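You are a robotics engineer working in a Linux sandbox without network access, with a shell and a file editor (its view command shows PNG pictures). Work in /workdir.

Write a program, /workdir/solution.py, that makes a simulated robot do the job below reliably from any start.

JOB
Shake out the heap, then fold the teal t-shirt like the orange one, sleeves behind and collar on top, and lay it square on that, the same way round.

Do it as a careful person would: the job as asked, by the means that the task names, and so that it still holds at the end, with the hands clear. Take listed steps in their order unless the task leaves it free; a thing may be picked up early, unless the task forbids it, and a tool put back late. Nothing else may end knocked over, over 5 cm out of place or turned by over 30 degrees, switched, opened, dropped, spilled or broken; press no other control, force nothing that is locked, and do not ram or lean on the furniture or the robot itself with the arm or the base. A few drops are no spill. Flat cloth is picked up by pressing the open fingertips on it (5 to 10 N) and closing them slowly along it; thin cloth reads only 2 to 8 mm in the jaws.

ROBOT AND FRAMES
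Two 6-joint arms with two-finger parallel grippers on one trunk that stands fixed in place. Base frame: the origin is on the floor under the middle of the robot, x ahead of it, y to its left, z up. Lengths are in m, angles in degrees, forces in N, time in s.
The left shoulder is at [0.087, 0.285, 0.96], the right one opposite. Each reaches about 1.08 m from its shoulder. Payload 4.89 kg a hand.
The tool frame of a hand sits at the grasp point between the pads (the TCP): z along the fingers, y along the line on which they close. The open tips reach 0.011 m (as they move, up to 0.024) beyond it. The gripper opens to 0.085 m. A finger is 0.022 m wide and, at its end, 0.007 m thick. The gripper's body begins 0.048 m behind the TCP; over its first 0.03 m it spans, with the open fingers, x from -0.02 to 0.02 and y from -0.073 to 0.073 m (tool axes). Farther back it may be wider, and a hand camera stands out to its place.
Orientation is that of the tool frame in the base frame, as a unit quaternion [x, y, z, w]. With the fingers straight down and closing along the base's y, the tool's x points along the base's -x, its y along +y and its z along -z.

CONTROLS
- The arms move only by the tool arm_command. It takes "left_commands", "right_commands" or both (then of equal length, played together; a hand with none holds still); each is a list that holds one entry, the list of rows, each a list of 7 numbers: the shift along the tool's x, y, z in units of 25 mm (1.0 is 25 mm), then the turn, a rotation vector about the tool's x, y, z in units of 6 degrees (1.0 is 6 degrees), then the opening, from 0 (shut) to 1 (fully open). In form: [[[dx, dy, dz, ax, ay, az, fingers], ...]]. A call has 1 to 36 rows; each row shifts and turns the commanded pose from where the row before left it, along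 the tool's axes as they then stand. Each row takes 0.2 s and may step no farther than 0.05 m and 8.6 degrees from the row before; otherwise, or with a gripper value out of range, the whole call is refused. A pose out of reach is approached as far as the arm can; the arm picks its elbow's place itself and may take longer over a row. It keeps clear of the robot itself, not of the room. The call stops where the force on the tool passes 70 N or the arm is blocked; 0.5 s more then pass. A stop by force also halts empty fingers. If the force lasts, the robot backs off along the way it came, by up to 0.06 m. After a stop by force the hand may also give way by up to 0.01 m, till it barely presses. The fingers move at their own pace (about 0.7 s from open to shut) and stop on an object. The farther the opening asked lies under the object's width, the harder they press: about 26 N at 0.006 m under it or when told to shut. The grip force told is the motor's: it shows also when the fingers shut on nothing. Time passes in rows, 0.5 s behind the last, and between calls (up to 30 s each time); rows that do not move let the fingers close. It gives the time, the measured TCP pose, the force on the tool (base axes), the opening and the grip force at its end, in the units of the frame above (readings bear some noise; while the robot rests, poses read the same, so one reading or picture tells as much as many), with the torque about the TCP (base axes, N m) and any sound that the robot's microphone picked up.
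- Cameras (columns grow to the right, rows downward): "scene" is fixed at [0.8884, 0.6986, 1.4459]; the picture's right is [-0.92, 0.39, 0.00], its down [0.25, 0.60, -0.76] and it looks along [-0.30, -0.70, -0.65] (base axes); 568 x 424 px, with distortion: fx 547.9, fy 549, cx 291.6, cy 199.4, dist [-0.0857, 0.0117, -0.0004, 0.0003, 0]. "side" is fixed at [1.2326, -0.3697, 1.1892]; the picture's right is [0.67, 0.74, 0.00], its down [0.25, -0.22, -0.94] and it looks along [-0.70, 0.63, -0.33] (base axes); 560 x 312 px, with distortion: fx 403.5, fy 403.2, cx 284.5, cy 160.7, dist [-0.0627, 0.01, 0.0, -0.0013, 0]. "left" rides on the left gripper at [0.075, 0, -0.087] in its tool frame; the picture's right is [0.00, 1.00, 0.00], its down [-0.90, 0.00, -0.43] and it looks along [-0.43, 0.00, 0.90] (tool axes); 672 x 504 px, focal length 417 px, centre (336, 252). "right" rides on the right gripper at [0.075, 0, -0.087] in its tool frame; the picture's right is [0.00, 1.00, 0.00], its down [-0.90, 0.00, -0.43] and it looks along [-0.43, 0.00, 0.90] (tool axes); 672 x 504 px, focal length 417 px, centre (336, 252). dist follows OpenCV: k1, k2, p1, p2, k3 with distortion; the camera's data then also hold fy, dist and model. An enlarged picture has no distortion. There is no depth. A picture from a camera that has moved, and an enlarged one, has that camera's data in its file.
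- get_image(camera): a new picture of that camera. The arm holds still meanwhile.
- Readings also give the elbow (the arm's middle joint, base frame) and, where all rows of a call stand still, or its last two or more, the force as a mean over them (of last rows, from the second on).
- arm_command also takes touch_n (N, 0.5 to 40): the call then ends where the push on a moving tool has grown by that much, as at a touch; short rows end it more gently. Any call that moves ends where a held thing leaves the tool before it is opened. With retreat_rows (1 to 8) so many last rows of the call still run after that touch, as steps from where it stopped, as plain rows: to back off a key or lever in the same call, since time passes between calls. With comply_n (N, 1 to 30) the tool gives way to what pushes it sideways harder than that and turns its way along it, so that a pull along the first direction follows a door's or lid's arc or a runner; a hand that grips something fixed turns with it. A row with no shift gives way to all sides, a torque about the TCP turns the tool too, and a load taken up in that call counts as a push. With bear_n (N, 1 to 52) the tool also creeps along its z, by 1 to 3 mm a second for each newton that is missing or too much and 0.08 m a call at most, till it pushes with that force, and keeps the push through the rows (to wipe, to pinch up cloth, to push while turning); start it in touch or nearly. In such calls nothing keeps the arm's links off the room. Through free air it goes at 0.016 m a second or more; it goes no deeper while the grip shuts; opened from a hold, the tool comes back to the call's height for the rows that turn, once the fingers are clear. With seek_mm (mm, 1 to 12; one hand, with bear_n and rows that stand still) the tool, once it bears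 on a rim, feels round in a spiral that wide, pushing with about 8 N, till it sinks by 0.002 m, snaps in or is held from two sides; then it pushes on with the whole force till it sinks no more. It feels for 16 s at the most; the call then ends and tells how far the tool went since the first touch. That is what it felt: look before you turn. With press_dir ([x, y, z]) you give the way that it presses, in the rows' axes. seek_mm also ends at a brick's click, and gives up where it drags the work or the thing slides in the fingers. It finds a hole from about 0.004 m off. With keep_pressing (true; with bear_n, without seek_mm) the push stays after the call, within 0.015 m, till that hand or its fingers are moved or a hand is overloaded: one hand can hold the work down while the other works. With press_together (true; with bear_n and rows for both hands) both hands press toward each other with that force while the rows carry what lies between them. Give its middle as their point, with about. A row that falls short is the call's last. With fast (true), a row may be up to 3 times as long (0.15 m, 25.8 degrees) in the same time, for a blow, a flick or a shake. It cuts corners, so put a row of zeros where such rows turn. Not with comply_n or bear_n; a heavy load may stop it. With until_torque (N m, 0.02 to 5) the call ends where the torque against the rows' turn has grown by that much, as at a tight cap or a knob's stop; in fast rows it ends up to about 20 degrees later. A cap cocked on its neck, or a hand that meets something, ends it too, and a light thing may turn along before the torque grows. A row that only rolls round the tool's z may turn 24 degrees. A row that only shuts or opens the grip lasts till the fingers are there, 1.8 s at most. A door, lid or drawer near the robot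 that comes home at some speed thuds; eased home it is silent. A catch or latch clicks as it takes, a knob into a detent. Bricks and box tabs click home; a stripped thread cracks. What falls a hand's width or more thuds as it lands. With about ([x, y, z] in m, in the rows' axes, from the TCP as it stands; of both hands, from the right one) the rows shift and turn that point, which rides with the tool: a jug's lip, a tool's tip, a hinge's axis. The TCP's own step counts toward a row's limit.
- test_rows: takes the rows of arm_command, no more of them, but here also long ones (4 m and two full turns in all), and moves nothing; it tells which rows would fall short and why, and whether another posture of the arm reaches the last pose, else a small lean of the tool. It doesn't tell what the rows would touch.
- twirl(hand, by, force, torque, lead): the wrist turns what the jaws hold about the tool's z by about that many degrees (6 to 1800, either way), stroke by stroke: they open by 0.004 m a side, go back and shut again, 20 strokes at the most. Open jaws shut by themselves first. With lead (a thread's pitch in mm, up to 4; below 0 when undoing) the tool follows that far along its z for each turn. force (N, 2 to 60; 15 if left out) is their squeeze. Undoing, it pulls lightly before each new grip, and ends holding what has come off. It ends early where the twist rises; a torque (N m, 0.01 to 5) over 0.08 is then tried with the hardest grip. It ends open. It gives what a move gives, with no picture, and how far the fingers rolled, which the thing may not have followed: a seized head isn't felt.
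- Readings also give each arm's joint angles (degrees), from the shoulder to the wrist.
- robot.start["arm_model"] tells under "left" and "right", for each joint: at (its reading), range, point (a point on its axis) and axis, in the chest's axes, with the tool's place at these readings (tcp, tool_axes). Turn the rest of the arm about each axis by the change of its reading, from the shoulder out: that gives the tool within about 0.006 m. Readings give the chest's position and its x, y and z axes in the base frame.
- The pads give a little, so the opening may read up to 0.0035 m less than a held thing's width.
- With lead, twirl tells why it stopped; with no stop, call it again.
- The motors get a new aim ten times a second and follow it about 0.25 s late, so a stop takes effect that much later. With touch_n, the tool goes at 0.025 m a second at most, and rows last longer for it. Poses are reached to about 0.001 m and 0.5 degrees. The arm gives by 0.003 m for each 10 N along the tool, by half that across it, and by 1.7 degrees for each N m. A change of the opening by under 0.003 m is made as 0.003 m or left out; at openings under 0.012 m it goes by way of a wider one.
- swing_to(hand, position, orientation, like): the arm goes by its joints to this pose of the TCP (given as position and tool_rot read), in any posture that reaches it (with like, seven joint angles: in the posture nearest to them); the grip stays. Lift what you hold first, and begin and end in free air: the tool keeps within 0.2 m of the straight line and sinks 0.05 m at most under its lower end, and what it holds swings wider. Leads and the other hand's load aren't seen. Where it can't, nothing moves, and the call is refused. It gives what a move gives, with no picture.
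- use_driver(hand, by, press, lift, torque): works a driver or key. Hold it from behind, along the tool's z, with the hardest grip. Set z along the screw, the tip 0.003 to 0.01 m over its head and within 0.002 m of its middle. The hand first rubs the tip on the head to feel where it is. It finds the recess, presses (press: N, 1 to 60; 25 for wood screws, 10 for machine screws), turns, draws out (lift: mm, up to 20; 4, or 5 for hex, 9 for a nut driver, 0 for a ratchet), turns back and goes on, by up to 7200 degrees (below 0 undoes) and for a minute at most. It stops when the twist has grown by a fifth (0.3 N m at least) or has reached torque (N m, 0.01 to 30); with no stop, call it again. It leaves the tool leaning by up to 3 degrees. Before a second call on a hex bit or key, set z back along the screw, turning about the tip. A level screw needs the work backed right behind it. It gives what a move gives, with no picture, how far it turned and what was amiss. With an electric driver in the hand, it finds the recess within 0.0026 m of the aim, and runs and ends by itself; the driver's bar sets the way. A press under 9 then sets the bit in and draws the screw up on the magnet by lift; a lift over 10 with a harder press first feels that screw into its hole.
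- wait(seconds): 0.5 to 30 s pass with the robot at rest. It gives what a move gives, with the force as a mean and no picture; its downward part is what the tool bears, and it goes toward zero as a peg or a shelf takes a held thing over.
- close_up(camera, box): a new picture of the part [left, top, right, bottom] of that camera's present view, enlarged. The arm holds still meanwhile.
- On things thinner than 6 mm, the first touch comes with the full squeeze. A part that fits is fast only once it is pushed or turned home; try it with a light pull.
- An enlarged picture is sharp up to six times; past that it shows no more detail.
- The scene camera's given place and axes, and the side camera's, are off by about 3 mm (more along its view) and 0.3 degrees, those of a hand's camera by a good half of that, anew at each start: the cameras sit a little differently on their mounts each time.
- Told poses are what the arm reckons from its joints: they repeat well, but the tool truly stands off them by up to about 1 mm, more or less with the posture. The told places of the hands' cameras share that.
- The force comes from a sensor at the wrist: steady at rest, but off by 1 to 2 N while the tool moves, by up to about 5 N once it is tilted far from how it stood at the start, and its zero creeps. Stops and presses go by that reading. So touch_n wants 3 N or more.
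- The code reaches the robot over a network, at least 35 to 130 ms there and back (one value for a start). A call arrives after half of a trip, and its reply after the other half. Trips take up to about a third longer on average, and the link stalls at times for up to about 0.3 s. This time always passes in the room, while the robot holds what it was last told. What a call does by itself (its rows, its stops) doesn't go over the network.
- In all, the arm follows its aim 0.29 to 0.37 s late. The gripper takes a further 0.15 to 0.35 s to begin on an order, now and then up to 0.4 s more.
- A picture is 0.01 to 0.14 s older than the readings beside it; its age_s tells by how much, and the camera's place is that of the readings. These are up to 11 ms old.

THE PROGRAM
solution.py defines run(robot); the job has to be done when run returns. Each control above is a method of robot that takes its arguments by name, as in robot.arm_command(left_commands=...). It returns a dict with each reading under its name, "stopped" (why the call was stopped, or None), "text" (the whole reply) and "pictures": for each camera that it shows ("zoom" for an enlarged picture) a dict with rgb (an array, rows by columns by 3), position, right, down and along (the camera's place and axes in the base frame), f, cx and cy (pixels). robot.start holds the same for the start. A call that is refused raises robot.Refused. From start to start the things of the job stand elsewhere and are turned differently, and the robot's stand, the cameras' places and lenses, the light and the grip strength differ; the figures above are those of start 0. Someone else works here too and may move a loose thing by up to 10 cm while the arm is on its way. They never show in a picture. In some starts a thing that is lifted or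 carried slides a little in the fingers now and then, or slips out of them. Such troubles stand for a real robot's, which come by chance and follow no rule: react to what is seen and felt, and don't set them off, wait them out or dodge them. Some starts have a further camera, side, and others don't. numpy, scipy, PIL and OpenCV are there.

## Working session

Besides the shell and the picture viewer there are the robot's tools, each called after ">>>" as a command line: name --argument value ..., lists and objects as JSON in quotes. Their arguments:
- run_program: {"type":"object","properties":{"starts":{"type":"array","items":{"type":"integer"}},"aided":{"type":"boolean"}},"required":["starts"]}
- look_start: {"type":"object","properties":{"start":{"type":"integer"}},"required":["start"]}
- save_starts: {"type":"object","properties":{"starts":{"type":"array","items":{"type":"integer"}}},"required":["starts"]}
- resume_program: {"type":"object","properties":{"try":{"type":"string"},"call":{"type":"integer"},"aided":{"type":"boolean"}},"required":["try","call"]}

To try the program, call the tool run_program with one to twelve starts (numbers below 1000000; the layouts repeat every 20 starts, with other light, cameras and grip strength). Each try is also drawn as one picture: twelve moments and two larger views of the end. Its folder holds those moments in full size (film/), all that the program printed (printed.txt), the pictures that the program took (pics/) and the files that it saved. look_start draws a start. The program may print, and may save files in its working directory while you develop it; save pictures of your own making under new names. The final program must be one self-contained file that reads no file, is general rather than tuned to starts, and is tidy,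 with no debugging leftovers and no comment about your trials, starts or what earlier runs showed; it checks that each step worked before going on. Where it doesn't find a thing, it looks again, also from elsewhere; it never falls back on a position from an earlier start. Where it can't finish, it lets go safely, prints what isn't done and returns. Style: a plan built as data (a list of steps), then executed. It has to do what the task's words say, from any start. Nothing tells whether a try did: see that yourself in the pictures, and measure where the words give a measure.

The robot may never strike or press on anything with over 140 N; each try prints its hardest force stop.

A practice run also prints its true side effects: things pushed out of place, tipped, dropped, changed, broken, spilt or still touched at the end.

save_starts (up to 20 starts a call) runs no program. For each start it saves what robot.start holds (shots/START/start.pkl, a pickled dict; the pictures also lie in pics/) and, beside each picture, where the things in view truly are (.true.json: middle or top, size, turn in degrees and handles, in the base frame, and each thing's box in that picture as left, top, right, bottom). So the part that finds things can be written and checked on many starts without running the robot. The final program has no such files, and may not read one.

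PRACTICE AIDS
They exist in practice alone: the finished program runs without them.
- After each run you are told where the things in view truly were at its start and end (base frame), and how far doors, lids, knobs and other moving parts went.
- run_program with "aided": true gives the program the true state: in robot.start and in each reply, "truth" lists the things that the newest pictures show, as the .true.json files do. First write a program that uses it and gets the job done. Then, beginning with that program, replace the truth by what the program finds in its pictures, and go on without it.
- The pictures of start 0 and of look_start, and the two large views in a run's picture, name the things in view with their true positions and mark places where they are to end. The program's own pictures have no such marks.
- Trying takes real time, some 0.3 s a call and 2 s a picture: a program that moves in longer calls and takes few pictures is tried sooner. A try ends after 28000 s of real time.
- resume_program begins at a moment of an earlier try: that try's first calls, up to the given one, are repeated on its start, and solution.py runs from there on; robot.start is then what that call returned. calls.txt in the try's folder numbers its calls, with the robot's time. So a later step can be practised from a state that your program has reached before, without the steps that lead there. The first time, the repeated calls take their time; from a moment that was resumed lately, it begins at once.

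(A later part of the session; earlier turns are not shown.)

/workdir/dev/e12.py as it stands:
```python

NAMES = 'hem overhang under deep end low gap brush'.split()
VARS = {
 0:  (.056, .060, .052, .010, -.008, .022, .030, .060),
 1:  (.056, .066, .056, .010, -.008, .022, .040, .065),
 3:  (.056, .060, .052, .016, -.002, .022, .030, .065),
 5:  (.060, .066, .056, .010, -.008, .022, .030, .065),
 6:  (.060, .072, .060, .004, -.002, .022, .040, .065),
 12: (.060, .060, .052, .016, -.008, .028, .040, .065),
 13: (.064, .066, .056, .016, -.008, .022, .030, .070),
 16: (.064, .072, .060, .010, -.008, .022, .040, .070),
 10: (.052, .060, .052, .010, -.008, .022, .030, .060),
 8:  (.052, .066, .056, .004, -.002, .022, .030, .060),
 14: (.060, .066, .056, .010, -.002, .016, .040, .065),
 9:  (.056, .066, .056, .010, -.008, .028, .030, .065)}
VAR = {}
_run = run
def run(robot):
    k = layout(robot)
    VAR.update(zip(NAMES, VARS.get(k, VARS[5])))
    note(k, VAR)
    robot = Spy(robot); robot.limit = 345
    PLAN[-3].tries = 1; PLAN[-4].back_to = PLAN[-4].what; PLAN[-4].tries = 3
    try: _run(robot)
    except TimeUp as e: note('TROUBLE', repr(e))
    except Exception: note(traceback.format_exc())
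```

View /workdir/mine/m.png

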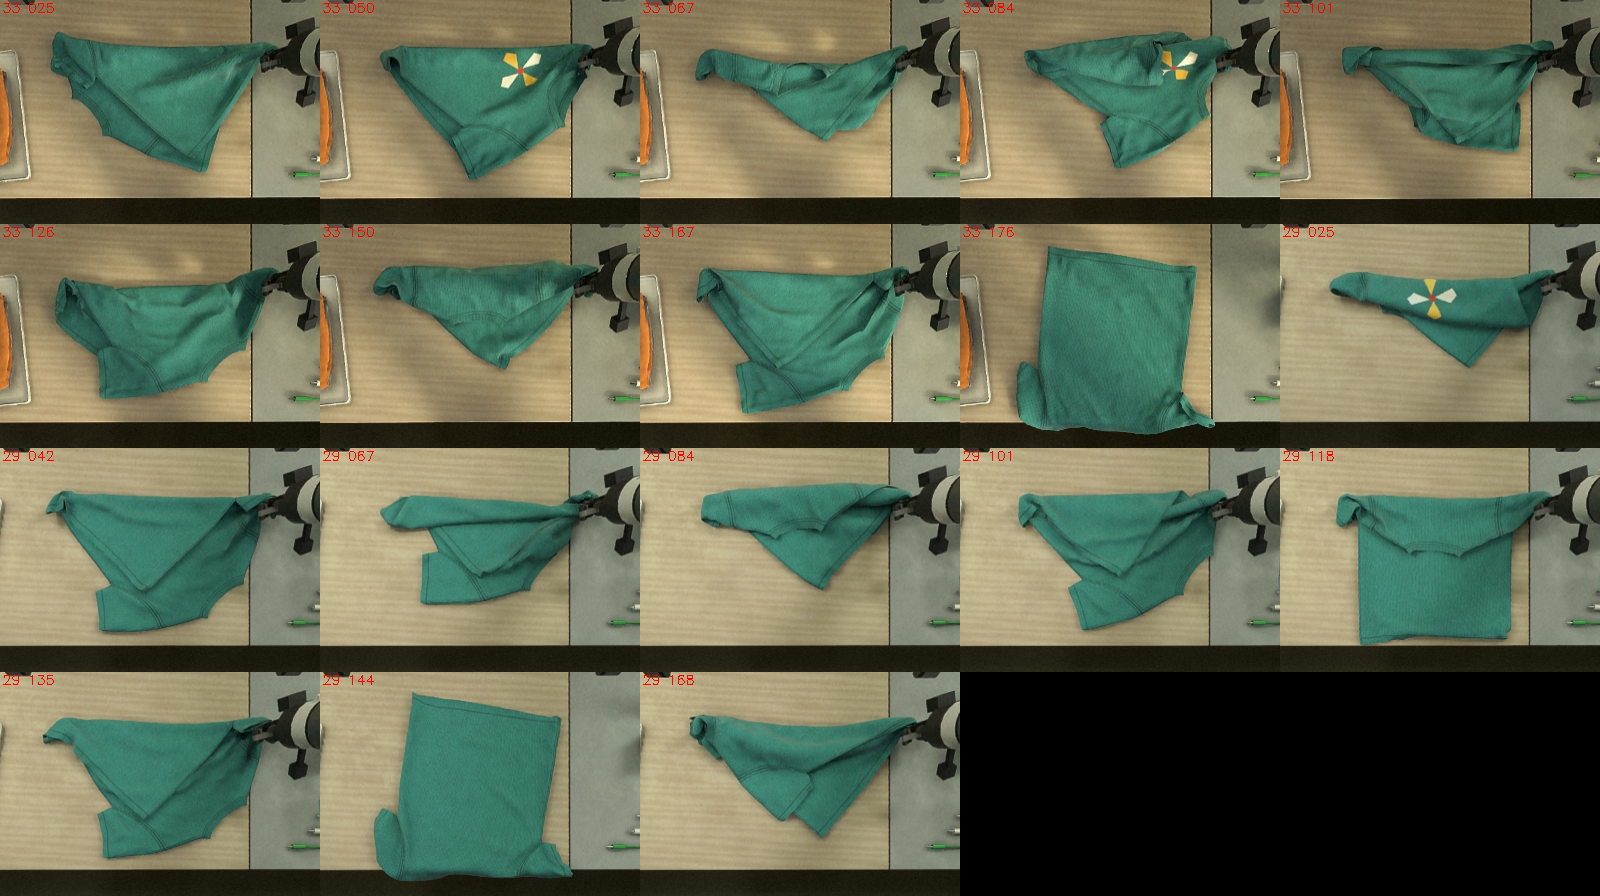

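```bash
cd /workdir && wc -l dev/core.py dev/job.py dev/hooks.py dev/e12.py && cat dev/core.py
```

```text
  471 dev/core.py
  593 dev/job.py
   38 dev/hooks.py
   26 dev/e12.py
 1128 total
"""Shake out the heaped teal t-shirt, fold it like the orange one and lay it square on that."""
from collections import Counter
from contextlib import suppress
from dataclasses import dataclass
from typing import Callable

import cv2
import numpy as np
from scipy import ndimage
from scipy.spatial.transform import Rotation

# ------------------------------------------------------------------ the robot

HANDS = ('left', 'right')
OTHER = {'left': 'right', 'right': 'left'}
ARM_BASE = {'left': np.array([0.06, 0.42]), 'right': np.array([0.06, -0.42])}
SHOULDER_Z, ARM_OFFSET, ARM_SPAN, WRIST_LINK, TOOL_LENGTH = 0.96, 0.134, 0.808, 0.10, 0.242
CAMERA_IN_TOOL = np.array([0.075, 0.0, -0.087])
FINGERS_DOWN = np.diag([-1.0, 1.0, -1.0])
OPEN, THINNEST_HOLD = 0.085, 0.0007
KEEP = np.nan


class Trouble(Exception):
    """A step did not work; the text says what was seen or felt."""


class Missed(Trouble):
    """The fingers took no hold, so the cloth lies as it lay."""


def unit(angle):
    return np.array([np.cos(np.radians(angle)), np.sin(np.radians(angle))])


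def angle_of(vector):
    return np.degrees(np.arctan2(vector[1], vector[0]))


def wrap(angle, period=360.0):
    return (angle + period / 2) % period - period / 2


def heading(hand, xy):
    return angle_of(np.asarray(xy[:2]) - ARM_BASE[hand])


def pose(xy=(KEEP, KEEP), z=KEEP, yaw=KEEP, lean=(KEEP, KEEP), gap=KEEP):
    """A hand's pose as one vector; what is left out stays as it is.

    yaw: turn about the vertical (at 0 the fingers close along y); lean: a level vector, in
    degrees, toward which the fingers are then tipped; gap: the opening in m.
    """
    return np.array([xy[0], xy[1], z, yaw, lean[0], lean[1], gap], float)


def axes_of(p):
    tip = Rotation.from_rotvec([p[5], -p[4], 0], degrees=True)
    return (tip * Rotation.from_euler('z', p[3], degrees=True)).as_matrix() @ FINGERS_DOWN


def in_reach(hand, p):
    along = axes_of(p)[:, 2]
    wrist = p[:3] - TOOL_LENGTH * along
    level = wrist[:2] - ARM_BASE[hand]
    distance = max(np.linalg.norm(level), ARM_OFFSET)
    aside = np.degrees(np.arcsin(ARM_OFFSET / distance)) * (1 if hand == 'left' else -1)
    link = np.array([-along[2], along[:2] @ unit(angle_of(level) + aside)])
    joint = np.array([np.sqrt(distance ** 2 - ARM_OFFSET ** 2), wrist[2] - SHOULDER_Z])
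    return np.linalg.norm(joint - WRIST_LINK * link / np.linalg.norm(link)) <= ARM_SPAN


def leaned_to_reach(hand, p):
    """The pose, tipped away from the arm's base as little as is needed to get there; failing that, nearer."""
    q, away = p.copy(), unit(heading(hand, p))
    while not in_reach(hand, q) and np.linalg.norm(q[4:6]) < (88 if p[2] > SHOULDER_Z else 50):
        q[4:6] += 2 * away
    while not in_reach(hand, q) and (q[:2] - ARM_BASE[hand]) @ away > 0.3:
        q[:2] -= 0.005 * away
    return q


def tip_reach(gap):
    return 0.024 - 0.013 * (gap / OPEN) ** 2


def tip_depth(p):
    """How far the lowest fingertip corner lies under the TCP."""
    return np.abs(axes_of(p)[2]) @ [0.011, p[6] / 2 + 0.007, tip_reach(p[6])]


class Arms:
    """Moves the hands along waypoints given in the base frame."""

    def __init__(self, robot):
        self.robot = robot
        self.readings = robot.start
        self.gap = self.gaps_as_read()
        self.yaw = {h: 0.0 for h in HANDS}      # within half a turn of how far each wrist is wound
        self.colour_gain = {}

    def opening(self, hand):
        return self.readings[hand + '_opening']

    def gaps_as_read(self):
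        return {h: min(self.opening(h), OPEN) if self.opening(h) > 0.015 else 0.0 for h in HANDS}

    def holds(self, hand):
        return self.gap[hand] == 0 and self.opening(hand) >= THINNEST_HOLD

    def now(self, hand):
        at = np.array(self.readings[hand + '_position'])
        axes = Rotation.from_quat(self.readings[hand + '_tool_rot']).as_matrix()
        lean = np.degrees(np.arccos(np.clip(-axes[2, 2], -1, 1))) * unit(angle_of(axes[:, 2]))
        upright = (axes_of(pose(yaw=0, lean=lean)) @ FINGERS_DOWN).T @ axes
        yaw = self.yaw[hand] + wrap(angle_of(-upright[:, 0]) - self.yaw[hand])
        return pose(at, at[2], yaw, lean, self.gap[hand])

    def move(self, paths, step=0.048, **options):
        """Runs each hand's waypoints, leg by leg together.

        step: the length of a row, for all legs or for each; one over 5 cm makes it a fast move.
        """
        legs = max(len(path) for path in paths.values())
        steps = np.broadcast_to(step, legs)
        fast = steps.max() > 0.05
        tracks = {h: [self.now(h)] for h in paths}
        for leg, step in enumerate(steps):
            goals, rows = {}, 1
            for hand, path in paths.items():
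                here, goal = tracks[hand][-1], path[min(leg, len(path) - 1)]
                goal = np.where(np.isnan(goal), here, goal)
                goals[hand] = goal = goal if 'bear_n' in options else leaned_to_reach(hand, goal)
                change = goal - here
                turn = abs(change[3]) + np.linalg.norm(change[4:6])
                rows = max(rows, np.linalg.norm(change[:3]) / step, turn / (22 if step > 0.05 else 8.3))
            for hand, track in tracks.items():
                track += list(np.linspace(track[-1], goals[hand], int(np.ceil(rows - 1e-6)) + 1)[1:])
        commands = {h + '_commands': self.rows(track) for h, track in tracks.items()}
        if fast:
            options['fast'] = True
        for first in range(0, len(tracks[hand]) - 1, 36):
            part = {name: [rows[first:first + 36]] for name, rows in commands.items()}
            self.readings = self.robot.arm_command(**part, **options)
            short = 0.0
            for hand, track in tracks.items():
                goal = track[first:first + 37][-1]
                self.yaw[hand] = (track[first][3] + goal[3]) / 2
                short = max(short, np.linalg.norm(self.now(hand)[:3] - goal[:3]))
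            if short > 0.008 and 'touch_n' not in options: note('    short', round(short, 3), self.readings['text'][-300:].replace('\n', ' / '))  #dev
            if 'touch_n' not in options and (self.readings['stopped'] or short > 0.04):
                self.gap = self.gaps_as_read()
                raise Trouble(self.readings['stopped'] or 'a hand did not get where it was sent')
        for hand, track in tracks.items():
            self.gap[hand] = track[-1][6]

    @staticmethod
    def rows(track):
        rows = []
        for a, b in zip(track, track[1:]):
            back = axes_of(a).T
            turn = Rotation.from_matrix(back @ axes_of(b)).as_rotvec(degrees=True)
            row = [*back @ (b[:3] - a[:3]) / 0.025, *turn / 6, np.clip(b[6] / OPEN, 0, 1)]
            rows.append([round(float(x), 5) for x in row])
        return rows

    def picture(self, camera, of_table=False):
        """A new picture; the first one of the table sets that camera's white balance."""
        picture = self.robot.get_image(camera=camera)['pictures'][camera]
        if of_table and camera not in self.colour_gain:
            self.colour_gain[camera] = white_balance(picture['rgb'])
        return {**picture, 'rgb': picture['rgb'] * self.colour_gain.get(camera, 1.0)}


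# ------------------------------------------------------------------ pictures

CELL = 0.002
MAP_X, MAP_Y = np.arange(0.44, 1.30, CELL), np.arange(-0.34, 0.96, CELL)
WOOD = np.array([1.14, 1.0, 0.76])


def white_balance(rgb):
    """The gains that take out a colour cast, from a picture whose brighter half is mostly the wooden table."""
    wood = np.median(rgb[rgb[..., 1] >= np.median(rgb[..., 1])], axis=0)
    return WOOD * wood[1] / wood


def channels(picture):
    return np.moveaxis(cv2.GaussianBlur(picture['rgb'], (3, 3), 0).astype(np.float32) + 2, -1, 0)


def teal_pixels(picture):
    r, g, b = channels(picture)
    return (g > 1.27 * r) & (b > 0.97 * r) & (b > 0.58 * g) & (b < 1.06 * g) & (g > 9)


def orange_pixels(picture):
    r, g, b = channels(picture)
    return (r > 1.35 * g) & (g > 1.45 * b) & (r > 50)


def largest_patch(mask):
    """The largest connected patch, its holes filled."""
    clean = cv2.morphologyEx(mask.astype(np.uint8), cv2.MORPH_OPEN, np.ones((3, 3), np.uint8))
    clean = cv2.morphologyEx(clean, cv2.MORPH_CLOSE, np.ones((3, 3), np.uint8))
    outlines = cv2.findContours(clean, cv2.RETR_EXTERNAL, cv2.CHAIN_APPROX_NONE)[0]
    patch = np.zeros(mask.shape, np.uint8)
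    if outlines:
        cv2.drawContours(patch, [max(outlines, key=cv2.contourArea)], 0, 1, cv2.FILLED)
    return patch > 0


def print_pixels(picture, cloth):
    """The chest print: light spots that the cloth surrounds."""
    patch = largest_patch(cloth)
    if not patch.any():
        return patch
    green = channels(picture)[1]
    return patch & ~cloth & (green > 1.2 * np.median(green[patch]))


def sample(picture, mask, points):
    """The mask's value where the picture shows each of the points."""
    ray = points - picture['position']
    depth = np.maximum(ray @ picture['along'], 1e-6)
    x, y = ray @ picture['right'] / depth, ray @ picture['down'] / depth
    k1, k2 = picture['dist'][:2] if 'dist' in picture else (0, 0)
    r2 = np.minimum(x * x + y * y, 2)
    bend = 1 + k1 * r2 + k2 * r2 * r2
    col = np.floor(picture['cx'] + picture['f'] * x * bend).astype(int)
    row = np.floor(picture['cy'] + picture.get('fy', picture['f']) * y * bend).astype(int)
    inside = (col >= 0) & (col < mask.shape[1]) & (row >= 0) & (row < mask.shape[0])
    return inside & mask[np.where(inside, row, 0), np.where(inside, col, 0)]


def map_of(picture, mask, z):
    """A picture's mask as seen from straight above, for things at the height z."""
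    return sample(picture, mask, np.stack(np.broadcast_arrays(MAP_X[:, None], MAP_Y[None], z), -1))


def points_of(top_view):
    rows, cols = np.nonzero(top_view)
    return np.stack([MAP_X[rows], MAP_Y[cols]], 1)


def lowest_tip(pictures, holder):
    """Where hanging cloth can be taken just above its lowest point, from its silhouettes.

    One picture gives no depth, so the cloth is then taken to hang straight under its holder.
    """
    span = np.arange(-0.18, 0.18, 0.006)
    heights = np.arange(holder[2] - 0.66, holder[2] - 0.12, 0.006)
    points = np.stack(np.meshgrid(holder[0] + span, holder[1] + span, heights), -1).reshape(-1, 3)
    if len(pictures) == 1:
        points = points[np.abs((points - holder)[:, :2] @ unit(angle_of(pictures[0]['along']))) < 0.01]
    for picture in pictures:
        points = points[sample(picture, largest_patch(teal_pixels(picture)), points)]
    if len(points) < 30:
        raise Trouble('no cloth hangs from the hand')
    low = points[:, 2] + 0.3 * points[:, :2] @ unit(angle_of(pictures[-1]['along']))
    end = points[low <= np.sort(low)[2] + 0.007]
    bottom = np.sort(end[:, 2])[2]
    end = end[np.argmin(np.linalg.norm(end - np.median(end, 0), axis=1))]
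    near = (np.linalg.norm(points[:, :2] - end[:2], axis=1) < 0.03) & (points[:, 2] <= max(bottom + 0.025, end[2]))
    return np.append(points[near, :2].mean(0), bottom + 0.022)


# ------------------------------------------------------------------ shapes on the table

# The shirt's pattern: u runs across from its middle, v down from the tips of its collar.
COLLAR, CUFF, HEM = np.array([0.059, 0.0]), np.array([0.270, 0.118]), np.array([0.167, 0.475])
PRINT_TOP = 0.115
FOLDED_SIZE = np.array([0.24, 0.213])
# Its edge from corner to corner: how far along (and how much that may vary), how sharp a bend (and ditto).
CUFF_TO_ARMPIT = [(0.10, 0.013, 72, 15), (0.042, 0.016, -65, 20)]
CUFF_TO_COLLAR = [(-0.238, 0.018, 40, 14), (-0.06, 0.02, -10, 6), (-0.06, 0.02, 38, 16)]
ARMPIT_TO_HEM = [(0.27, 0.02, 80, 15)]
NEAR, FAR = -1, 1


@dataclass
class Lie:
    """Where the pattern lies: the top of its collar, the direction of its hem, and which side counts as u > 0."""
    origin: np.ndarray
    turn: float
    side: int = FAR

    @classmethod
    def through(cls, origin, uv, xy, side):
        """The lie with this origin in which the pattern's point uv lies toward xy."""
        return cls(origin, angle_of(xy - origin) - side * angle_of(uv[::-1]), side)

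    def direction(self, uv):
        return np.asarray(uv) @ np.array([self.side * unit(self.turn + 90), unit(self.turn)])

    def place(self, uv):
        return self.origin + self.direction(uv)

    def in_pattern(self, xy):
        return (np.asarray(xy) - self.origin) @ self.direction(np.eye(2)).T


@dataclass
class Box:
    """The rectangle round a folded shirt; ahead is the direction of its collar end."""
    middle: np.ndarray
    ahead: float
    length: float = 0.0
    width: float = 0.0

    @classmethod
    def around(cls, points, roughly_ahead):
        def at(ahead):
            axes = np.array([unit(ahead), unit(ahead + 90)])
            low, high = np.percentile(points @ axes.T, [0.2, 99.8], axis=0)
            return cls((low + high) / 2 @ axes, ahead, *(high - low + CELL))
        return min((at(roughly_ahead + turn) for turn in np.arange(-40, 40.1, 0.5)), key=lambda b: b.length * b.width)

    def place(self, along, across=0.0):
        return self.middle + along * unit(self.ahead) + across * unit(self.ahead + 90)

    def local(self, xy):
        """How far along and across from the middle the points lie."""
        return (np.asarray(xy) - self.middle) @ np.array([unit(self.ahead), unit(self.ahead + 90)]).T

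    def near(self, other, distance, turn):
        return np.linalg.norm(self.middle - other.middle) < distance and abs(wrap(self.ahead - other.ahead)) < turn

    def lie(self):
        return Lie(self.place(self.length / 2), self.ahead + 180)


class Outline:
    """A cloth's edge as a ring of evenly spaced points; on the given side it runs from the collar to the hem."""

    def __init__(self, cloth, side):
        cells = max(cv2.findContours(cloth.astype(np.uint8), cv2.RETR_EXTERNAL, cv2.CHAIN_APPROX_NONE)[0], key=len)[:, 0]
        ring = np.stack([MAP_X[cells[:, 1]], MAP_Y[cells[:, 0]]], 1)[::-side]
        ring = ndimage.gaussian_filter1d(ring, 1.0, 0, mode='wrap')
        run = np.append(0, np.cumsum(np.linalg.norm(np.diff(ring, axis=0), axis=1)))
        self.points = np.stack([np.interp(np.arange(0, run[-1], CELL), run, c) for c in ring.T], 1)
        ahead = angle_of((np.roll(self.points, -9, 0) - self.points).T)
        self.bend = side * wrap(np.roll(ahead, 9) - ahead)
        self.side = side

    def at(self, index, further=0.0):
        return self.points[np.round(np.asarray(index) + further / CELL).astype(int) % len(self.points)]

    def corners(self):
        return np.nonzero((self.bend == ndimage.maximum_filter1d(self.bend, 15, mode='wrap')) & (self.bend > 40))[0]

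    def follow(self, start, legs):
        """Finds corner after corner of the pattern's edge; returns their indices and how badly they fit."""
        found, misfit = [], 0.0
        for length, give, bend, sway in legs:
            run = np.arange(max(abs(length) - 2.5 * give, 0.014), abs(length) + 2.5 * give, CELL)
            index = start + np.round(np.sign(length) * run / CELL).astype(int)
            sharpness = self.bend[index % len(self.bend)] / bend
            detour = run - np.linalg.norm(self.at(index) - self.at(start), axis=1)
            cost = (((run - abs(length)) / give) ** 2 + (np.maximum(1 - sharpness, 0) * bend / sway) ** 2
                    + (detour / (0.002 + 0.03 * abs(length))) ** 2 + 1 - sharpness)
            start = index[cost.argmin()]
            found.append(start)
            misfit += min(cost.min(), 9)
        return found, misfit


class Sleeve:
    """One side of the shirt, traced along the outline from a corner that is taken for the top of its cuff."""

    def __init__(self, outline, cuff):
        self.outline, self.cuff = outline, cuff
        (self.cuff_low, armpit), under = outline.follow(cuff, CUFF_TO_ARMPIT)
        (self.neck, _, across), over = outline.follow(cuff, CUFF_TO_COLLAR)
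        (self.hem,), self.hem_misfit = outline.follow(armpit, ARMPIT_TO_HEM)
        corner = min(((outline.bend[cuff] - 80) / 15) ** 2, 9)
        self.misfit = corner + under + over
        self.lie = Lie.through(outline.at([self.neck, across]).mean(0), CUFF, outline.at(cuff), outline.side)

    def shoulder_spot(self, u):
        """Where to pinch the shoulder, that far from the shirt's middle."""
        edge = self.outline.at(np.interp(u, (COLLAR[0], CUFF[0]), (self.neck, self.cuff)))
        return edge + self.lie.direction((0, 0.022))

    def lies_flat(self):
        """Whether the side runs straight down to a square hem; the lie is then set by that corner."""
        lie = Lie.through(self.lie.origin, HEM, self.outline.at(self.hem), self.lie.side)
        hem = lie.in_pattern(self.outline.at(self.hem, np.arange(0.008, 0.22, CELL)))[:, 1]
        note('    flat', round(self.hem_misfit, 1), np.round([hem[0], np.ptp(hem[:50]), np.ptp(hem)], 3))  #dev
        flat = self.hem_misfit < 3 and hem[0] > HEM[1] - 0.025 and np.ptp(hem[:50]) < 0.015 and np.ptp(hem) < 0.028
        if flat:
            self.lie = lie
        return flat


class View:
    """A cloth as seen from straight above."""

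    def __init__(self, picture, colour, z):
        pixels = colour(picture)
        self.coloured = map_of(picture, pixels, z)
        self.cloth = largest_patch(self.coloured)
        self.area = self.cloth.sum() * CELL ** 2
        self.points = points_of(self.cloth)
        self.chest_print = points_of(map_of(picture, print_pixels(picture, pixels), z) & self.cloth)

    @property
    def face_up(self):
        return len(self.chest_print) * CELL ** 2 > 0.0009

    def sleeves(self, side):
        outline = Outline(self.cloth, side)
        return [Sleeve(outline, corner) for corner in outline.corners()]

    def free_sleeve(self, side, hem_toward):
        """The sleeve that shows best in the outline, of a shirt whose hem lies roughly that way; or None."""
        sleeves = [s for s in self.sleeves(side) if s.misfit < 12 and abs(wrap(s.lie.turn - hem_toward)) <= 45]
        return min(sleeves, key=lambda s: s.misfit, default=None)

    def nearest_tip(self, least_x):
        """A spot just inside the tip that lies nearest to the robot beyond that x, and the way into the cloth there."""
        points = self.points[self.points[:, 0] > min(least_x, np.median(self.points[:, 0]))]
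        front = points[points[:, 0] < points[:, 0].min() + 0.003]
        tip = front[np.argsort(front[:, 1])[len(front) // 2]]
        inward = angle_of(points[np.linalg.norm(points - tip, axis=1) < 0.07].mean(0) - tip)
        return tip + 0.033 * unit(inward), inward

    def outermost(self, near, outward, within):
        """The cloth's outermost point in a direction, close to where a corner is expected."""
        points = self.points[np.linalg.norm(self.points - near, axis=1) < within]
        if len(points) < 20:
            raise Trouble('a corner of the shirt is not where its outline puts it')
        out = points @ outward
        return points[out > out.max() - 0.003].mean(0)

    def innermost(self, least_x):
        """The point that lies deepest inside the part of the cloth beyond that x."""
        depth = ndimage.distance_transform_edt(self.cloth & (MAP_X[:, None] > least_x))
        return points_of(depth == depth.max())[0]

    def extent(self, lie, axis, at):
        """The cloth's least and greatest u (axis 0) or v (axis 1) where the other one is near at."""
        uv = lie.in_pattern(self.points)
        band = uv[np.abs(uv[:, 1 - axis] - at) < 0.008, axis]
        if len(band) < 20:
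            raise Trouble('a part of the shirt is not where it was laid')
        return np.array([band.min(), band.max()])

    def folded_box(self):
        """The box of a folded shirt that lies face up: its print sits away from the collar."""
        if not self.face_up:
            raise Trouble('the folded shirt shows no print')
        return Box.around(self.points, angle_of(self.points.mean(0) - self.chest_print.mean(0)))

    def flaw_on(self, pile):
        """What keeps this from being a shirt that lies neatly folded on that pile; None if nothing does."""
        box = Box.around(self.points, pile.ahead)
        edges = np.abs(np.percentile(pile.local(self.points), [0.2, 99.8], axis=0))
        u, v = box.lie().in_pattern(points_of(~self.coloured)).T
        chest_print = v[(np.abs(u) < 0.06) & (v > 0.08) & (v < box.length - 0.015)]
        filled = cv2.contourArea(cv2.convexHull(self.points.astype(np.float32))) / (box.length * box.width)
        note('    result', np.round([*pile.local(box.middle), box.ahead - pile.ahead, box.length, box.width, filled, len(chest_print), np.percentile(chest_print, 1) if len(chest_print) else 0], 3).tolist(), edges.round(3).tolist())  #dev
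        if len(chest_print) * CELL ** 2 < 0.0009:
            return 'its chest is not on top'
        if np.abs(np.array([box.length, box.width]) - FOLDED_SIZE).max() > 0.022:
            return 'it is not of the size of the pile'
        if np.abs(edges - FOLDED_SIZE / 2).max() > 0.021 or abs(box.ahead - pile.ahead) > 8:
            return 'it does not lie square on the pile'
        if filled < 0.9 or np.percentile(chest_print, 1) > PRINT_TOP + 0.02:
            return 'a part of it sticks out'
        return None
```

```bash
cd /workdir && sed -n 1,420p dev/job.py
```

```text
# ------------------------------------------------------------------ the job

TABLE_Z, TABLE_EDGE, PILE_TOP = 0.74, 0.58, 0.785
OVERHEAD = pose((0.655, 0.16), 1.315, 0, (0, 0), OPEN)
OVER_PILE = pose((0.655, 0.56), 1.315, 0, (0, 0), OPEN)
ASIDE = {'left': OVER_PILE, 'right': pose((0.55, -0.20), 1.00, 0, (0, 0), OPEN)}
HANG_AT, HANG_Z = {'left': (0.74, 0.20), 'right': (0.76, 0.05)}, 1.48
LOOK_FROM = {'left': -60.0, 'right': 75.0}
TAKE_FROM = {'left': -15.0, 'right': 30.0}
SIDE = {'left': 1, 'right': -1}
PINCH_GAP = 0.042
SWINGS = [(0.05, 0.05), (-0.04, 0), (0.05, 0.05), (-0.04, 0), (0, 0)]
SLEEVE_HOLD, SHOULDER_HOLD = 0.195, 0.125
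FIRST_FOLD, SECOND_FOLD = {'left': 0.112, 'right': 0.098}, {'left': 0.124, 'right': 0.104}
FOLDED_Y, MEETING_POINT = -0.02, np.array([0.74, 0.235])
BAR_PITCH, THINNEST_PACKET = 72, 0.003
TRAY_HALF, TRAY_GYRATION, TRAY_TOLERANCE = np.array([0.15, 0.125]), 0.15, (0.03, 10)


def level_hand(at, z, direction, gap=KEEP, lean=78):
    return pose(at, z, direction, lean * unit(direction), gap)


def watching(target, direction, distance):
    """The pose whose camera faces the target from that level distance."""
    p = level_hand((0, 0), 0, direction, OPEN, 70)
    p[:3] = target - distance * np.append(unit(direction), 0) - axes_of(p) @ CAMERA_IN_TOOL
    return p


def first_watch(hand):
    return watching(np.append(HANG_AT[OTHER[hand]], HANG_Z - 0.36), LOOK_FROM[hand], 0.42)


def advanced(p, by, gap=KEEP):
    """The pose moved along its own fingers."""
    at = p[:3] + by * axes_of(p)[:, 2]
    return pose(at, at[2], p[3], p[4:6], gap)


def raised(p, by):
    return p + pose((0, 0), by, 0, (0, 0), 0)


def resting(p, surface):
    """The pose at the height where its lowest fingertip touches the surface."""
    return pose(p[:2], surface + tip_depth(p), p[3], p[4:6], p[6])


def shutting(p):
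    """Waypoints that shut the fingers, inching on so that no row waits for them."""
    return [advanced(p, 0.001 * k, 0) for k in range(1, 6)]


@dataclass
class Line:
    """Both hands holding cloth along y: the left one at y, the right one a span from it."""
    y: float
    span: float

    def at(self, x, height, lean, left_ahead=(0, 0)):
        return {'left': pose((x + left_ahead[0], self.y), TABLE_Z + height + left_ahead[1], -90, (lean, 0)),
                'right': pose((x, self.y - self.span), TABLE_Z + height, 90, (lean, 0))}


@dataclass
class Bar:
    """Both hands side by side with an edge of the folded shirt between their fingers, each half from the middle."""
    half: float

    def at(self, middle, z, pitch, ahead=0.0, gap=0.0, reaching=0.0):
        """The poses that put the lower fingertips there, tipped forward by pitch and the right ones inward by reaching."""
        poses = {}
        for hand, inward in {'left': -12, 'right': 12 + reaching}.items():
            way = np.array([unit(pitch)[1], np.tan(np.radians(inward)), unit(pitch)[0]])
            lean = np.degrees(np.arctan2(np.linalg.norm(way[:2]), way[2])) * unit(ahead + angle_of(way))
            p = pose(middle + SIDE[hand] * self.half * unit(ahead + 90), z, ahead - SIDE[hand] * 90 + inward * pitch / 90, lean, gap)
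            p[:3] += axes_of(p) @ [0, SIDE[hand] * gap / 2, -tip_reach(gap)]
            poses[hand] = p
        return poses


class Job:
    def __init__(self, robot):
        self.arms = Arms(robot)
        self.view = None            # the last look from above
        self.pile = None            # where the orange shirt is now
        self.home = None            # where it stood before its tray was slid
        self.cover = None           # once the teal shirt hides it: its offset and turn from that
        self.collar_y = None        # how far toward the pile the spread shirt may reach

    # ---- looking

    def look(self, z=TABLE_Z + 0.004, places=(OVERHEAD, OVER_PILE), colour=teal_pixels, least=0.015):
        """Looks down from one place after another till that much of the cloth is in view."""
        for place in places:
            aside = {} if self.arms.holds('right') else {'right': [ASIDE['right']]}
            self.arms.move({'left': [place], **aside}, step=0.13)
            self.view = View(self.arms.picture('left', of_table=True), colour, z)
            if self.view.area > least:
                return self.view
        raise Trouble('the shirt that is looked for is not in view')

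    def see_pile(self):
        """Finds the pile by the orange shirt or, once that is covered, by the teal one on it."""
        places = (OVERHEAD, OVER_PILE) if self.pile and self.pile.middle[1] < 0.4 else (OVER_PILE, OVERHEAD)
        if self.cover:
            offset, turn = self.cover
            top = Box.around(self.look(PILE_TOP + 0.014, places, least=0.036).points, self.pile.ahead)
            self.pile = Box(top.place(*offset), top.ahead + turn)
        else:
            self.pile = self.look(PILE_TOP - 0.005, places, orange_pixels, least=0.036).folded_box()
        note('    pile', np.round([*self.pile.middle, self.pile.ahead, self.view.area], 3).tolist(), len(self.view.chest_print))  #dev

    def find_pile(self):
        self.see_pile()
        self.collar_y = min(0.38, self.view.points[:, 1].min() - 0.025)

    def see_sleeve(self, side, hem_toward=-90):
        sleeve = self.look().free_sleeve(side, hem_toward)
        if not sleeve:
            raise Trouble('no sleeve lies free')
        return sleeve

    def see_flat_shirt(self):
        sleeve = self.view.free_sleeve(FAR, -90) if self.arms.now('left')[2] > 1.3 else self.see_sleeve(FAR)
        if not (sleeve and self.view.face_up and sleeve.lies_flat()):
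            raise Trouble('the shirt does not lie flat')
        return sleeve

    def see_one_side_folded(self):
        sleeve = self.see_sleeve(FAR)
        if self.view.face_up or not sleeve.lies_flat():
            raise Trouble('the shirt does not lie flat on its chest')
        folds = [-self.view.extent(sleeve.lie, 0, v)[0] for v in (0.07, 0.25, 0.43)]
        note('    folds', np.round(folds, 3), sleeve.lie)  #dev
        if np.abs(np.array(folds) - FOLDED_SIZE[1] / 2).max() > 0.022:
            raise Trouble('the first side is not folded straight')
        return sleeve

    def see_folded(self, thickness, ahead, length):
        """The box of the shirt, which has to fill a rectangle of that length and the pile's width."""
        view = self.look(TABLE_Z + thickness)
        box = Box.around(view.points, ahead)
        note('    box', np.round([*box.middle, box.ahead, box.length, box.width, view.area / (box.length * box.width)], 3).tolist())  #dev
        if abs(box.length - length) > 0.04 or abs(box.width - FOLDED_SIZE[1]) > 0.03 or view.area < 0.8 * box.length * box.width:
            raise Trouble('the folds do not lie square')
        return box

    # ---- taking hold, carrying and letting go

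    def check_held(self, *hands):
        for hand in hands:
            if not self.arms.holds(hand):
                raise Trouble(f'the {hand} hand holds no cloth')

    def check_taken(self, *hands):
        if not all(self.arms.holds(h) for h in hands):
            self.let_go(*hands)
            raise Missed('the fingers shut on no cloth')

    def come_down(self, poses):
        self.arms.move({h: [raised(p, by) for by in (0.08, 0.081, 0.02, 0)] for h, p in poses.items()},
                       step=(0.12, 0.12, 0.03, 0.02))

    def pinch(self, spots, surface=TABLE_Z + 0.004):
        """Presses open fingertips on the cloth and shuts them along it."""
        usual = pose(z=surface + 0.025, lean=(0, 0), gap=PINCH_GAP)
        self.come_down({h: resting(leaned_to_reach(h, np.where(np.isnan(p), usual, p)), surface + 0.002) for h, p in spots.items()})
        paths = {}
        for hand in spots:
            p = self.arms.now(hand)
            inching = 0.0004 * unit(p[3])
            paths[hand] = [p] * 4 + [pose(p[:2] + k * inching, gap=p[6] * max(0, 1 - k / 5)) for k in range(1, 9)]
        self.arms.move(paths, bear_n=7)
        self.check_taken(*spots)

    def both(self, holds, step=0.048, **options):
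        self.arms.move({h: [p[h] for p in holds] for h in holds[0]}, step, **options)

    def carry(self, holds, step=0.048):
        self.both(holds, step)
        self.check_held(*holds[0])

    def let_go(self, *hands, gap=0.03, brush=None):
        """Opens the fingers and draws them out of the cloth: backward, or by the level way given as brush."""
        paths = {}
        for hand in hands:
            p = self.arms.now(hand)
            out = -0.04 * axes_of(p)[:, 2] if brush is None else np.append(brush, 0.002)
            paths[hand] = [pose(p[:2] + k * out[:2], p[2] + k * out[2], gap=gap) for k in (0.04, 0.08, 0.12, 0.16, 0.6, 1)]
            paths[hand].append(pose(z=p[2] + out[2] + 0.048))
        self.arms.move(paths)

    def lifting(self, hand):
        return self.arms.holds(hand) and self.arms.now(hand)[2] > TABLE_Z + 0.12

    def come_clear(self):
        """After a mishap the hands let go, except for one that would drop the shirt or alone still has it."""
        keeps_right = self.lifting('right') or (self.arms.holds('right') and not self.arms.holds('left'))
        keeper = 'right' if keeps_right else 'left' if self.lifting('left') else None
        hands = [h for h in HANDS if h != keeper and self.arms.gap[h] < OPEN]
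        if hands:
            self.let_go(*hands, gap=OPEN if keeper else 0.06)

    def put_down(self):
        """Lowers the shirt, if it hangs from a hand, and lets go of it."""
        for hand in HANDS:
            if self.lifting(hand):
                self.arms.move({OTHER[hand]: [ASIDE[OTHER[hand]]]}, step=0.12)
                self.arms.move({hand: [pose(MEETING_POINT, PILE_TOP + 0.06, 0, (0, 0))]})
            if self.arms.holds(hand):
                self.let_go(hand, gap=OPEN)

    # ---- shaking out

    def pick_up(self):
        """Takes a heap by its top and a spread shirt by a corner; returns the hand that has it."""
        for hand in HANDS:
            if self.lifting(hand):
                return hand
        if self.arms.holds('right'):
            self.let_go('right', gap=0.05)
        view = self.look()
        spot, inward = view.nearest_tip(TABLE_EDGE + 0.01)
        if view.area > 0.045 and self.surface_at(spot) == TABLE_Z:
            hand = 'left' if np.linalg.norm(spot - ARM_BASE['left']) < 0.93 or spot[1] > 0 else 'right'
            self.arms.move({OTHER[hand]: [first_watch(OTHER[hand])]}, step=0.12)
            self.pinch({hand: pose(spot, yaw=wrap(inward - heading(hand, spot), 180) + heading(hand, spot))})
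            return hand
        camera = self.arms.now('left')[:2] - [CAMERA_IN_TOOL[0], 0]
        spot = camera + (view.points.mean(0) - camera) * 0.93
        hand = 'left' if spot[1] > 0.35 or np.linalg.norm(spot - ARM_BASE['right']) > 1.05 else 'right'
        watch = {OTHER[hand]: [first_watch(OTHER[hand])]}
        if view.area < 0.04:
            grip = leaned_to_reach(hand, pose(spot, TABLE_Z + 0.12, heading(hand, spot), (0, 0), OPEN))
            self.arms.move({hand: [advanced(grip, -0.11, OPEN)], **watch}, step=0.12)
            self.arms.move({hand: [grip] + shutting(grip)})
        if not self.arms.holds(hand):
            spot = view.innermost(TABLE_EDGE + 0.01)
            self.arms.move(watch, step=0.12)
            self.pinch({hand: pose(spot, yaw=heading(hand, spot))}, self.surface_at(spot) + 0.025)
        return hand

    def surface_at(self, xy):
        return PILE_TOP if np.all(np.abs(self.pile.local(xy)) < TRAY_HALF + 0.03) else TABLE_Z

    def hang_from(self, hand):
        up = pose(z=max(self.arms.now(hand)[2], TABLE_Z + 0.25))
        hanging = level_hand(HANG_AT[hand], HANG_Z, heading(hand, HANG_AT[hand]), lean=85)
        other = OTHER[hand]
        self.arms.move({hand: [up, hanging], other: [pose(gap=OPEN), first_watch(other)]}, step=(0.048, 0.08))
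        self.check_held(hand)

    def take_lowest(self, hand):
        """Takes the lowest tip of the cloth that hangs from the other hand; returns the length between the hands."""
        holder = self.arms.now(OTHER[hand])[:3]
        for attempt in range(3):
            if attempt:
                self.arms.move({hand: [advanced(self.arms.now(hand), -0.12, OPEN), first_watch(hand)]}, step=(0.04, 0.1))
            pictures = [self.arms.picture(hand)]
            rough = np.append(holder[:2], lowest_tip(pictures, holder)[2])
            for direction in np.linspace(LOOK_FROM[hand], TAKE_FROM[hand], 3)[1:]:
                self.arms.move({hand: [watching(rough, direction, 0.30)]}, step=0.1)
                pictures.append(self.arms.picture(hand))
            tip = lowest_tip(pictures, holder) + attempt * np.append(0.015 * unit(TAKE_FROM[hand]), 0.012)
            grip = leaned_to_reach(hand, level_hand(tip, tip[2], TAKE_FROM[hand], OPEN))
            self.arms.move({hand: [raised(advanced(grip, -0.09), -0.03), grip] + shutting(grip)})
            self.check_held(OTHER[hand])
            if self.arms.holds(hand):
                return np.linalg.norm(holder - tip)
        self.arms.move({hand: [advanced(self.arms.now(hand), -0.12, OPEN)]})
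        self.put_down()
        raise Trouble('the lowest tip of the hanging shirt could not be taken')

    def hand_over(self, giver, length):
        """Brings the hands side by side, where the giver lets go."""
        apart = min(0.3, 0.85 * length)
        paths = {h: [pose((0.75, 0.12 + SIDE[h] * apart / 2), 1.36)] for h in HANDS}
        back = -0.10 * unit(self.arms.now(giver)[3])
        paths[giver] += [pose(paths[giver][0][:2] + back * k, gap=OPEN) for k in (0.02, 0.04, 0.06, 0.08, 1)]
        self.arms.move(paths)

    def open_heap(self):
        """Works the hands to opposite corners and lays the shirt down stretched; the right hand keeps its hold."""
        holder = self.pick_up()
        for turn in range(3):
            self.hang_from(holder)
            length = self.take_lowest(OTHER[holder])
            note('    length', round(length, 3))  #dev
            if length > 0.452 or turn == 2:
                break
            self.hand_over(holder, length)
            holder = OTHER[holder]
        half = min(0.485 * length, 0.24)
        middle, ways = min(0.14, self.collar_y - half), {'left': 0, 'right': 20}
        self.carry([{h: pose((x, middle + SIDE[h] * half), TABLE_Z + height, ways[h], lean * unit(ways[h])) for h in HANDS}
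                    for x, height, lean in [(0.60, 0.42, 50), (0.57, 0.33, 40), (0.885, 0.05, 25)]])
        self.let_go('left', gap=0.05)

    # ---- spreading

    def lift_line(self, shoulder_u, hem_u, longest):
        """Lifts the shirt by the shoulder and the hem that the hands hold, and draws it taut."""
        apart = np.linalg.norm(self.arms.now('left')[:2] - self.arms.now('right')[:2])
        line = Line(self.collar_y - shoulder_u / 3, min(apart + 0.005, longest - 0.05))
        height = hem_u + CUFF[0] + 0.06
        self.carry([{h: pose(z=TABLE_Z + 0.10) for h in HANDS}, line.at(0.82, height, 10, (0, shoulder_u - hem_u))], (0.048, 0.07))
        self.arms.move({'right': [pose((0.82, line.y - longest))]}, step=0.005, touch_n=3)
        self.check_held(*HANDS)
        note('    span', round(line.span, 3), round(line.y - self.arms.now('right')[1], 3))  #dev
        line.span = line.y - self.arms.now('right')[1] - 0.008
        return line, height

    def draw_out(self, line, top, shoulder_u, hem_u, end):
        """Lays the hanging shirt down from its lower edge on, drawing it toward the robot."""
        path = [(1.02, top - 0.01, 90), (0.93, hem_u + HEM[0] + 0.04, 90), (end + 0.045, 0.06, 135), (end, 0.036, 170)]
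        self.carry([line.at(x, height, 40, (shoulder_u - hem_u) * unit(slant)) for x, height, slant in path])
        self.let_go(*HANDS)

    def shake_and_lay(self, shoulder_u, hem_u):
        line, top = self.lift_line(shoulder_u, hem_u, 0.405 + 0.55 * (SLEEVE_HOLD - shoulder_u))
        self.carry([line.at(0.86 + dx, top + dz, 10, (0, shoulder_u - hem_u)) for dx, dz in SWINGS], 0.14)
        self.draw_out(line, top, shoulder_u, hem_u, 0.585)

    def pinch_side(self, lie, shoulder, hem):
        self.pinch({'left': pose(shoulder, yaw=wrap(lie.turn)), 'right': pose(hem, yaw=min(wrap(lie.turn + 180), 100))})

    def shake_out(self):
        """Shakes the shirt by its free sleeve and the hem corner that the right hand still holds."""
        sleeve = self.see_sleeve(NEAR, -60)
        if self.view.area < 0.08:
            raise Trouble('the shirt lies bunched')
        self.check_held('right')
        self.pinch({'left': pose(sleeve.shoulder_spot(SLEEVE_HOLD), yaw=wrap(sleeve.lie.turn))})
        self.shake_and_lay(SLEEVE_HOLD, HEM[0] - 0.015)

    def shoulder_spot(self, lie, u):
        return lie.place((u, self.view.extent(lie, 1, u)[0] + 0.025))

    def far_hem_corner(self, lie):
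        return self.view.outermost(lie.place(HEM), lie.direction((0.5, 0.87)), 0.2)

    def shake_by_shoulders(self, lie):
        """Lets the shirt hang by both shoulders, so that folds drop out of its hem; returns how it then lies."""
        near = min(SHOULDER_HOLD, lie.origin[0] - TABLE_EDGE - 0.025)
        if near < COLLAR[0]:
            raise Trouble('a shoulder hangs over the edge of the table')
        yaw = wrap(lie.turn + 90)
        self.pinch({'left': pose(self.shoulder_spot(lie, SHOULDER_HOLD), yaw=yaw, gap=0.034),
                    'right': pose(self.shoulder_spot(lie, -near), yaw=yaw, lean=35 * unit(yaw), gap=0.034)})

        def held(y, height, lean):
            return {'left': pose((0.85, y), TABLE_Z + height - 0.3 * (SHOULDER_HOLD - near) * height, 0, (lean, -0.4 * lean)),
                    'right': pose((0.85 - SHOULDER_HOLD - near, y), TABLE_Z + height, 0, (35 + 1.15 * lean, 0.4 * lean))}
        self.carry([held(0.28, 0.12, 0), held(0.12, 0.52, 35)], (0.048, 0.07))
        self.carry([held(0.12 + dy, 0.52 + dz, 35) for dy, dz in SWINGS], 0.14)
        end = self.collar_y - 0.04
        self.carry([held(end - 0.43, 0.49, 42), held(end - 0.36, 0.40, 38), held(end - 0.04, 0.07, 0), held(end, 0.04, 0)])
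        self.let_go(*HANDS)
        self.look()
        return Lie(np.array([0.85 - SHOULDER_HOLD, self.collar_y]), -90)

    def spread(self):
        """Turns the shirt over by its far side until it lies flat, chest up."""
        if any(self.arms.holds(h) for h in HANDS):
            raise Trouble('the shirt hangs from one hand')
        for turn in range(5):
            sleeve = self.see_sleeve(FAR)
            flat, lie = sleeve.lies_flat(), sleeve.lie
            if flat and self.view.face_up:
                return
            corner = sleeve.outline.at(sleeve.hem) if sleeve.hem_misfit < 3 else self.far_hem_corner(lie)
            shoulder, u = sleeve.shoulder_spot(SLEEVE_HOLD), SLEEVE_HOLD
            if not flat and (turn % 2 or lie.in_pattern(corner)[1] < 0.36):
                lie = self.shake_by_shoulders(lie)
                corner, shoulder, u = self.far_hem_corner(lie), self.shoulder_spot(lie, SHOULDER_HOLD), SHOULDER_HOLD
            self.pinch_side(lie, shoulder, corner - lie.direction((0.025, 0.02)))
            self.shake_and_lay(u, HEM[0] - 0.03)
        raise Trouble('the shirt does not come to lie flat')

    # ---- folding

    def fold_first_side(self):
        """Lifts the far fold line, so that the sleeve drops behind, and lays the shirt on its chest."""
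        sleeve, (shoulder_u, hem_u) = self.see_flat_shirt(), FIRST_FOLD.values()
        hem = sleeve.outline.at(sleeve.hem, HEM[0] - hem_u) - sleeve.lie.direction((0, 0.015))
        self.pinch_side(sleeve.lie, sleeve.shoulder_spot(shoulder_u), hem)
        self.draw_out(*self.lift_line(shoulder_u, hem_u, 0.455), shoulder_u, hem_u, 0.62)

    def fold_over(self, ends, heights):
        """Carries what each hand holds over in an arc of that height, and lets go."""
        starts = {h: self.arms.now(h) for h in ends}
        holds = []
        for angle in np.linspace(0, 180, 9)[1:]:
            part = np.repeat([(1 - unit(angle)[0]) / 2, angle / 180, KEEP], [2, 4, 1])
            holds.append({h: raised(p + part * (ends[h] - p), heights[h] * unit(angle)[1]) for h, p in starts.items()})
        self.carry(holds, 0.04)
        self.let_go(*HANDS)

    def fold_second_side(self):
        """Takes the far cuff and hem corner over to the shirt's back."""
        sleeve = self.see_one_side_folded()
        lie, outline = sleeve.lie, sleeve.outline
        along = angle_of(outline.at(sleeve.cuff_low) - outline.at(sleeve.cuff))
        corner = outline.at(sleeve.hem) - lie.direction((0.014, 0.013))
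        self.pinch({'left': pose(outline.at(sleeve.cuff, 0.022) + 0.02 * unit(along - 90), yaw=wrap(along + 90) - 90, gap=0.034),
                    'right': pose(corner, yaw=wrap(lie.turn + 180), gap=0.034)})
        held = {'left': CUFF - 0.02 * unit(31) + 0.022 * unit(121), 'right': (HEM[0] - 0.014, lie.in_pattern(corner)[1])}
        ends = {h: resting(pose(lie.place((2 * SECOND_FOLD[h] - u, v)), 0, self.arms.now(h)[3], (50, 0), 0.03), TABLE_Z + 0.018)
                for h, (u, v) in held.items()}
        self.fold_over(ends, {h: 0.92 * (u - SECOND_FOLD[h]) for h, (u, _) in held.items()})

    def fold_hem_up(self):
        """Takes both ends of the hem over to the shoulders."""
        lie = self.see_folded(0.007, 90, HEM[1]).lie()
        (low, high), shoulders = self.view.extent(lie, 0, 0.44), self.view.extent(lie, 0, 0.08)
        spots, ends, yaw = {}, {}, wrap(lie.turn + 90)
```

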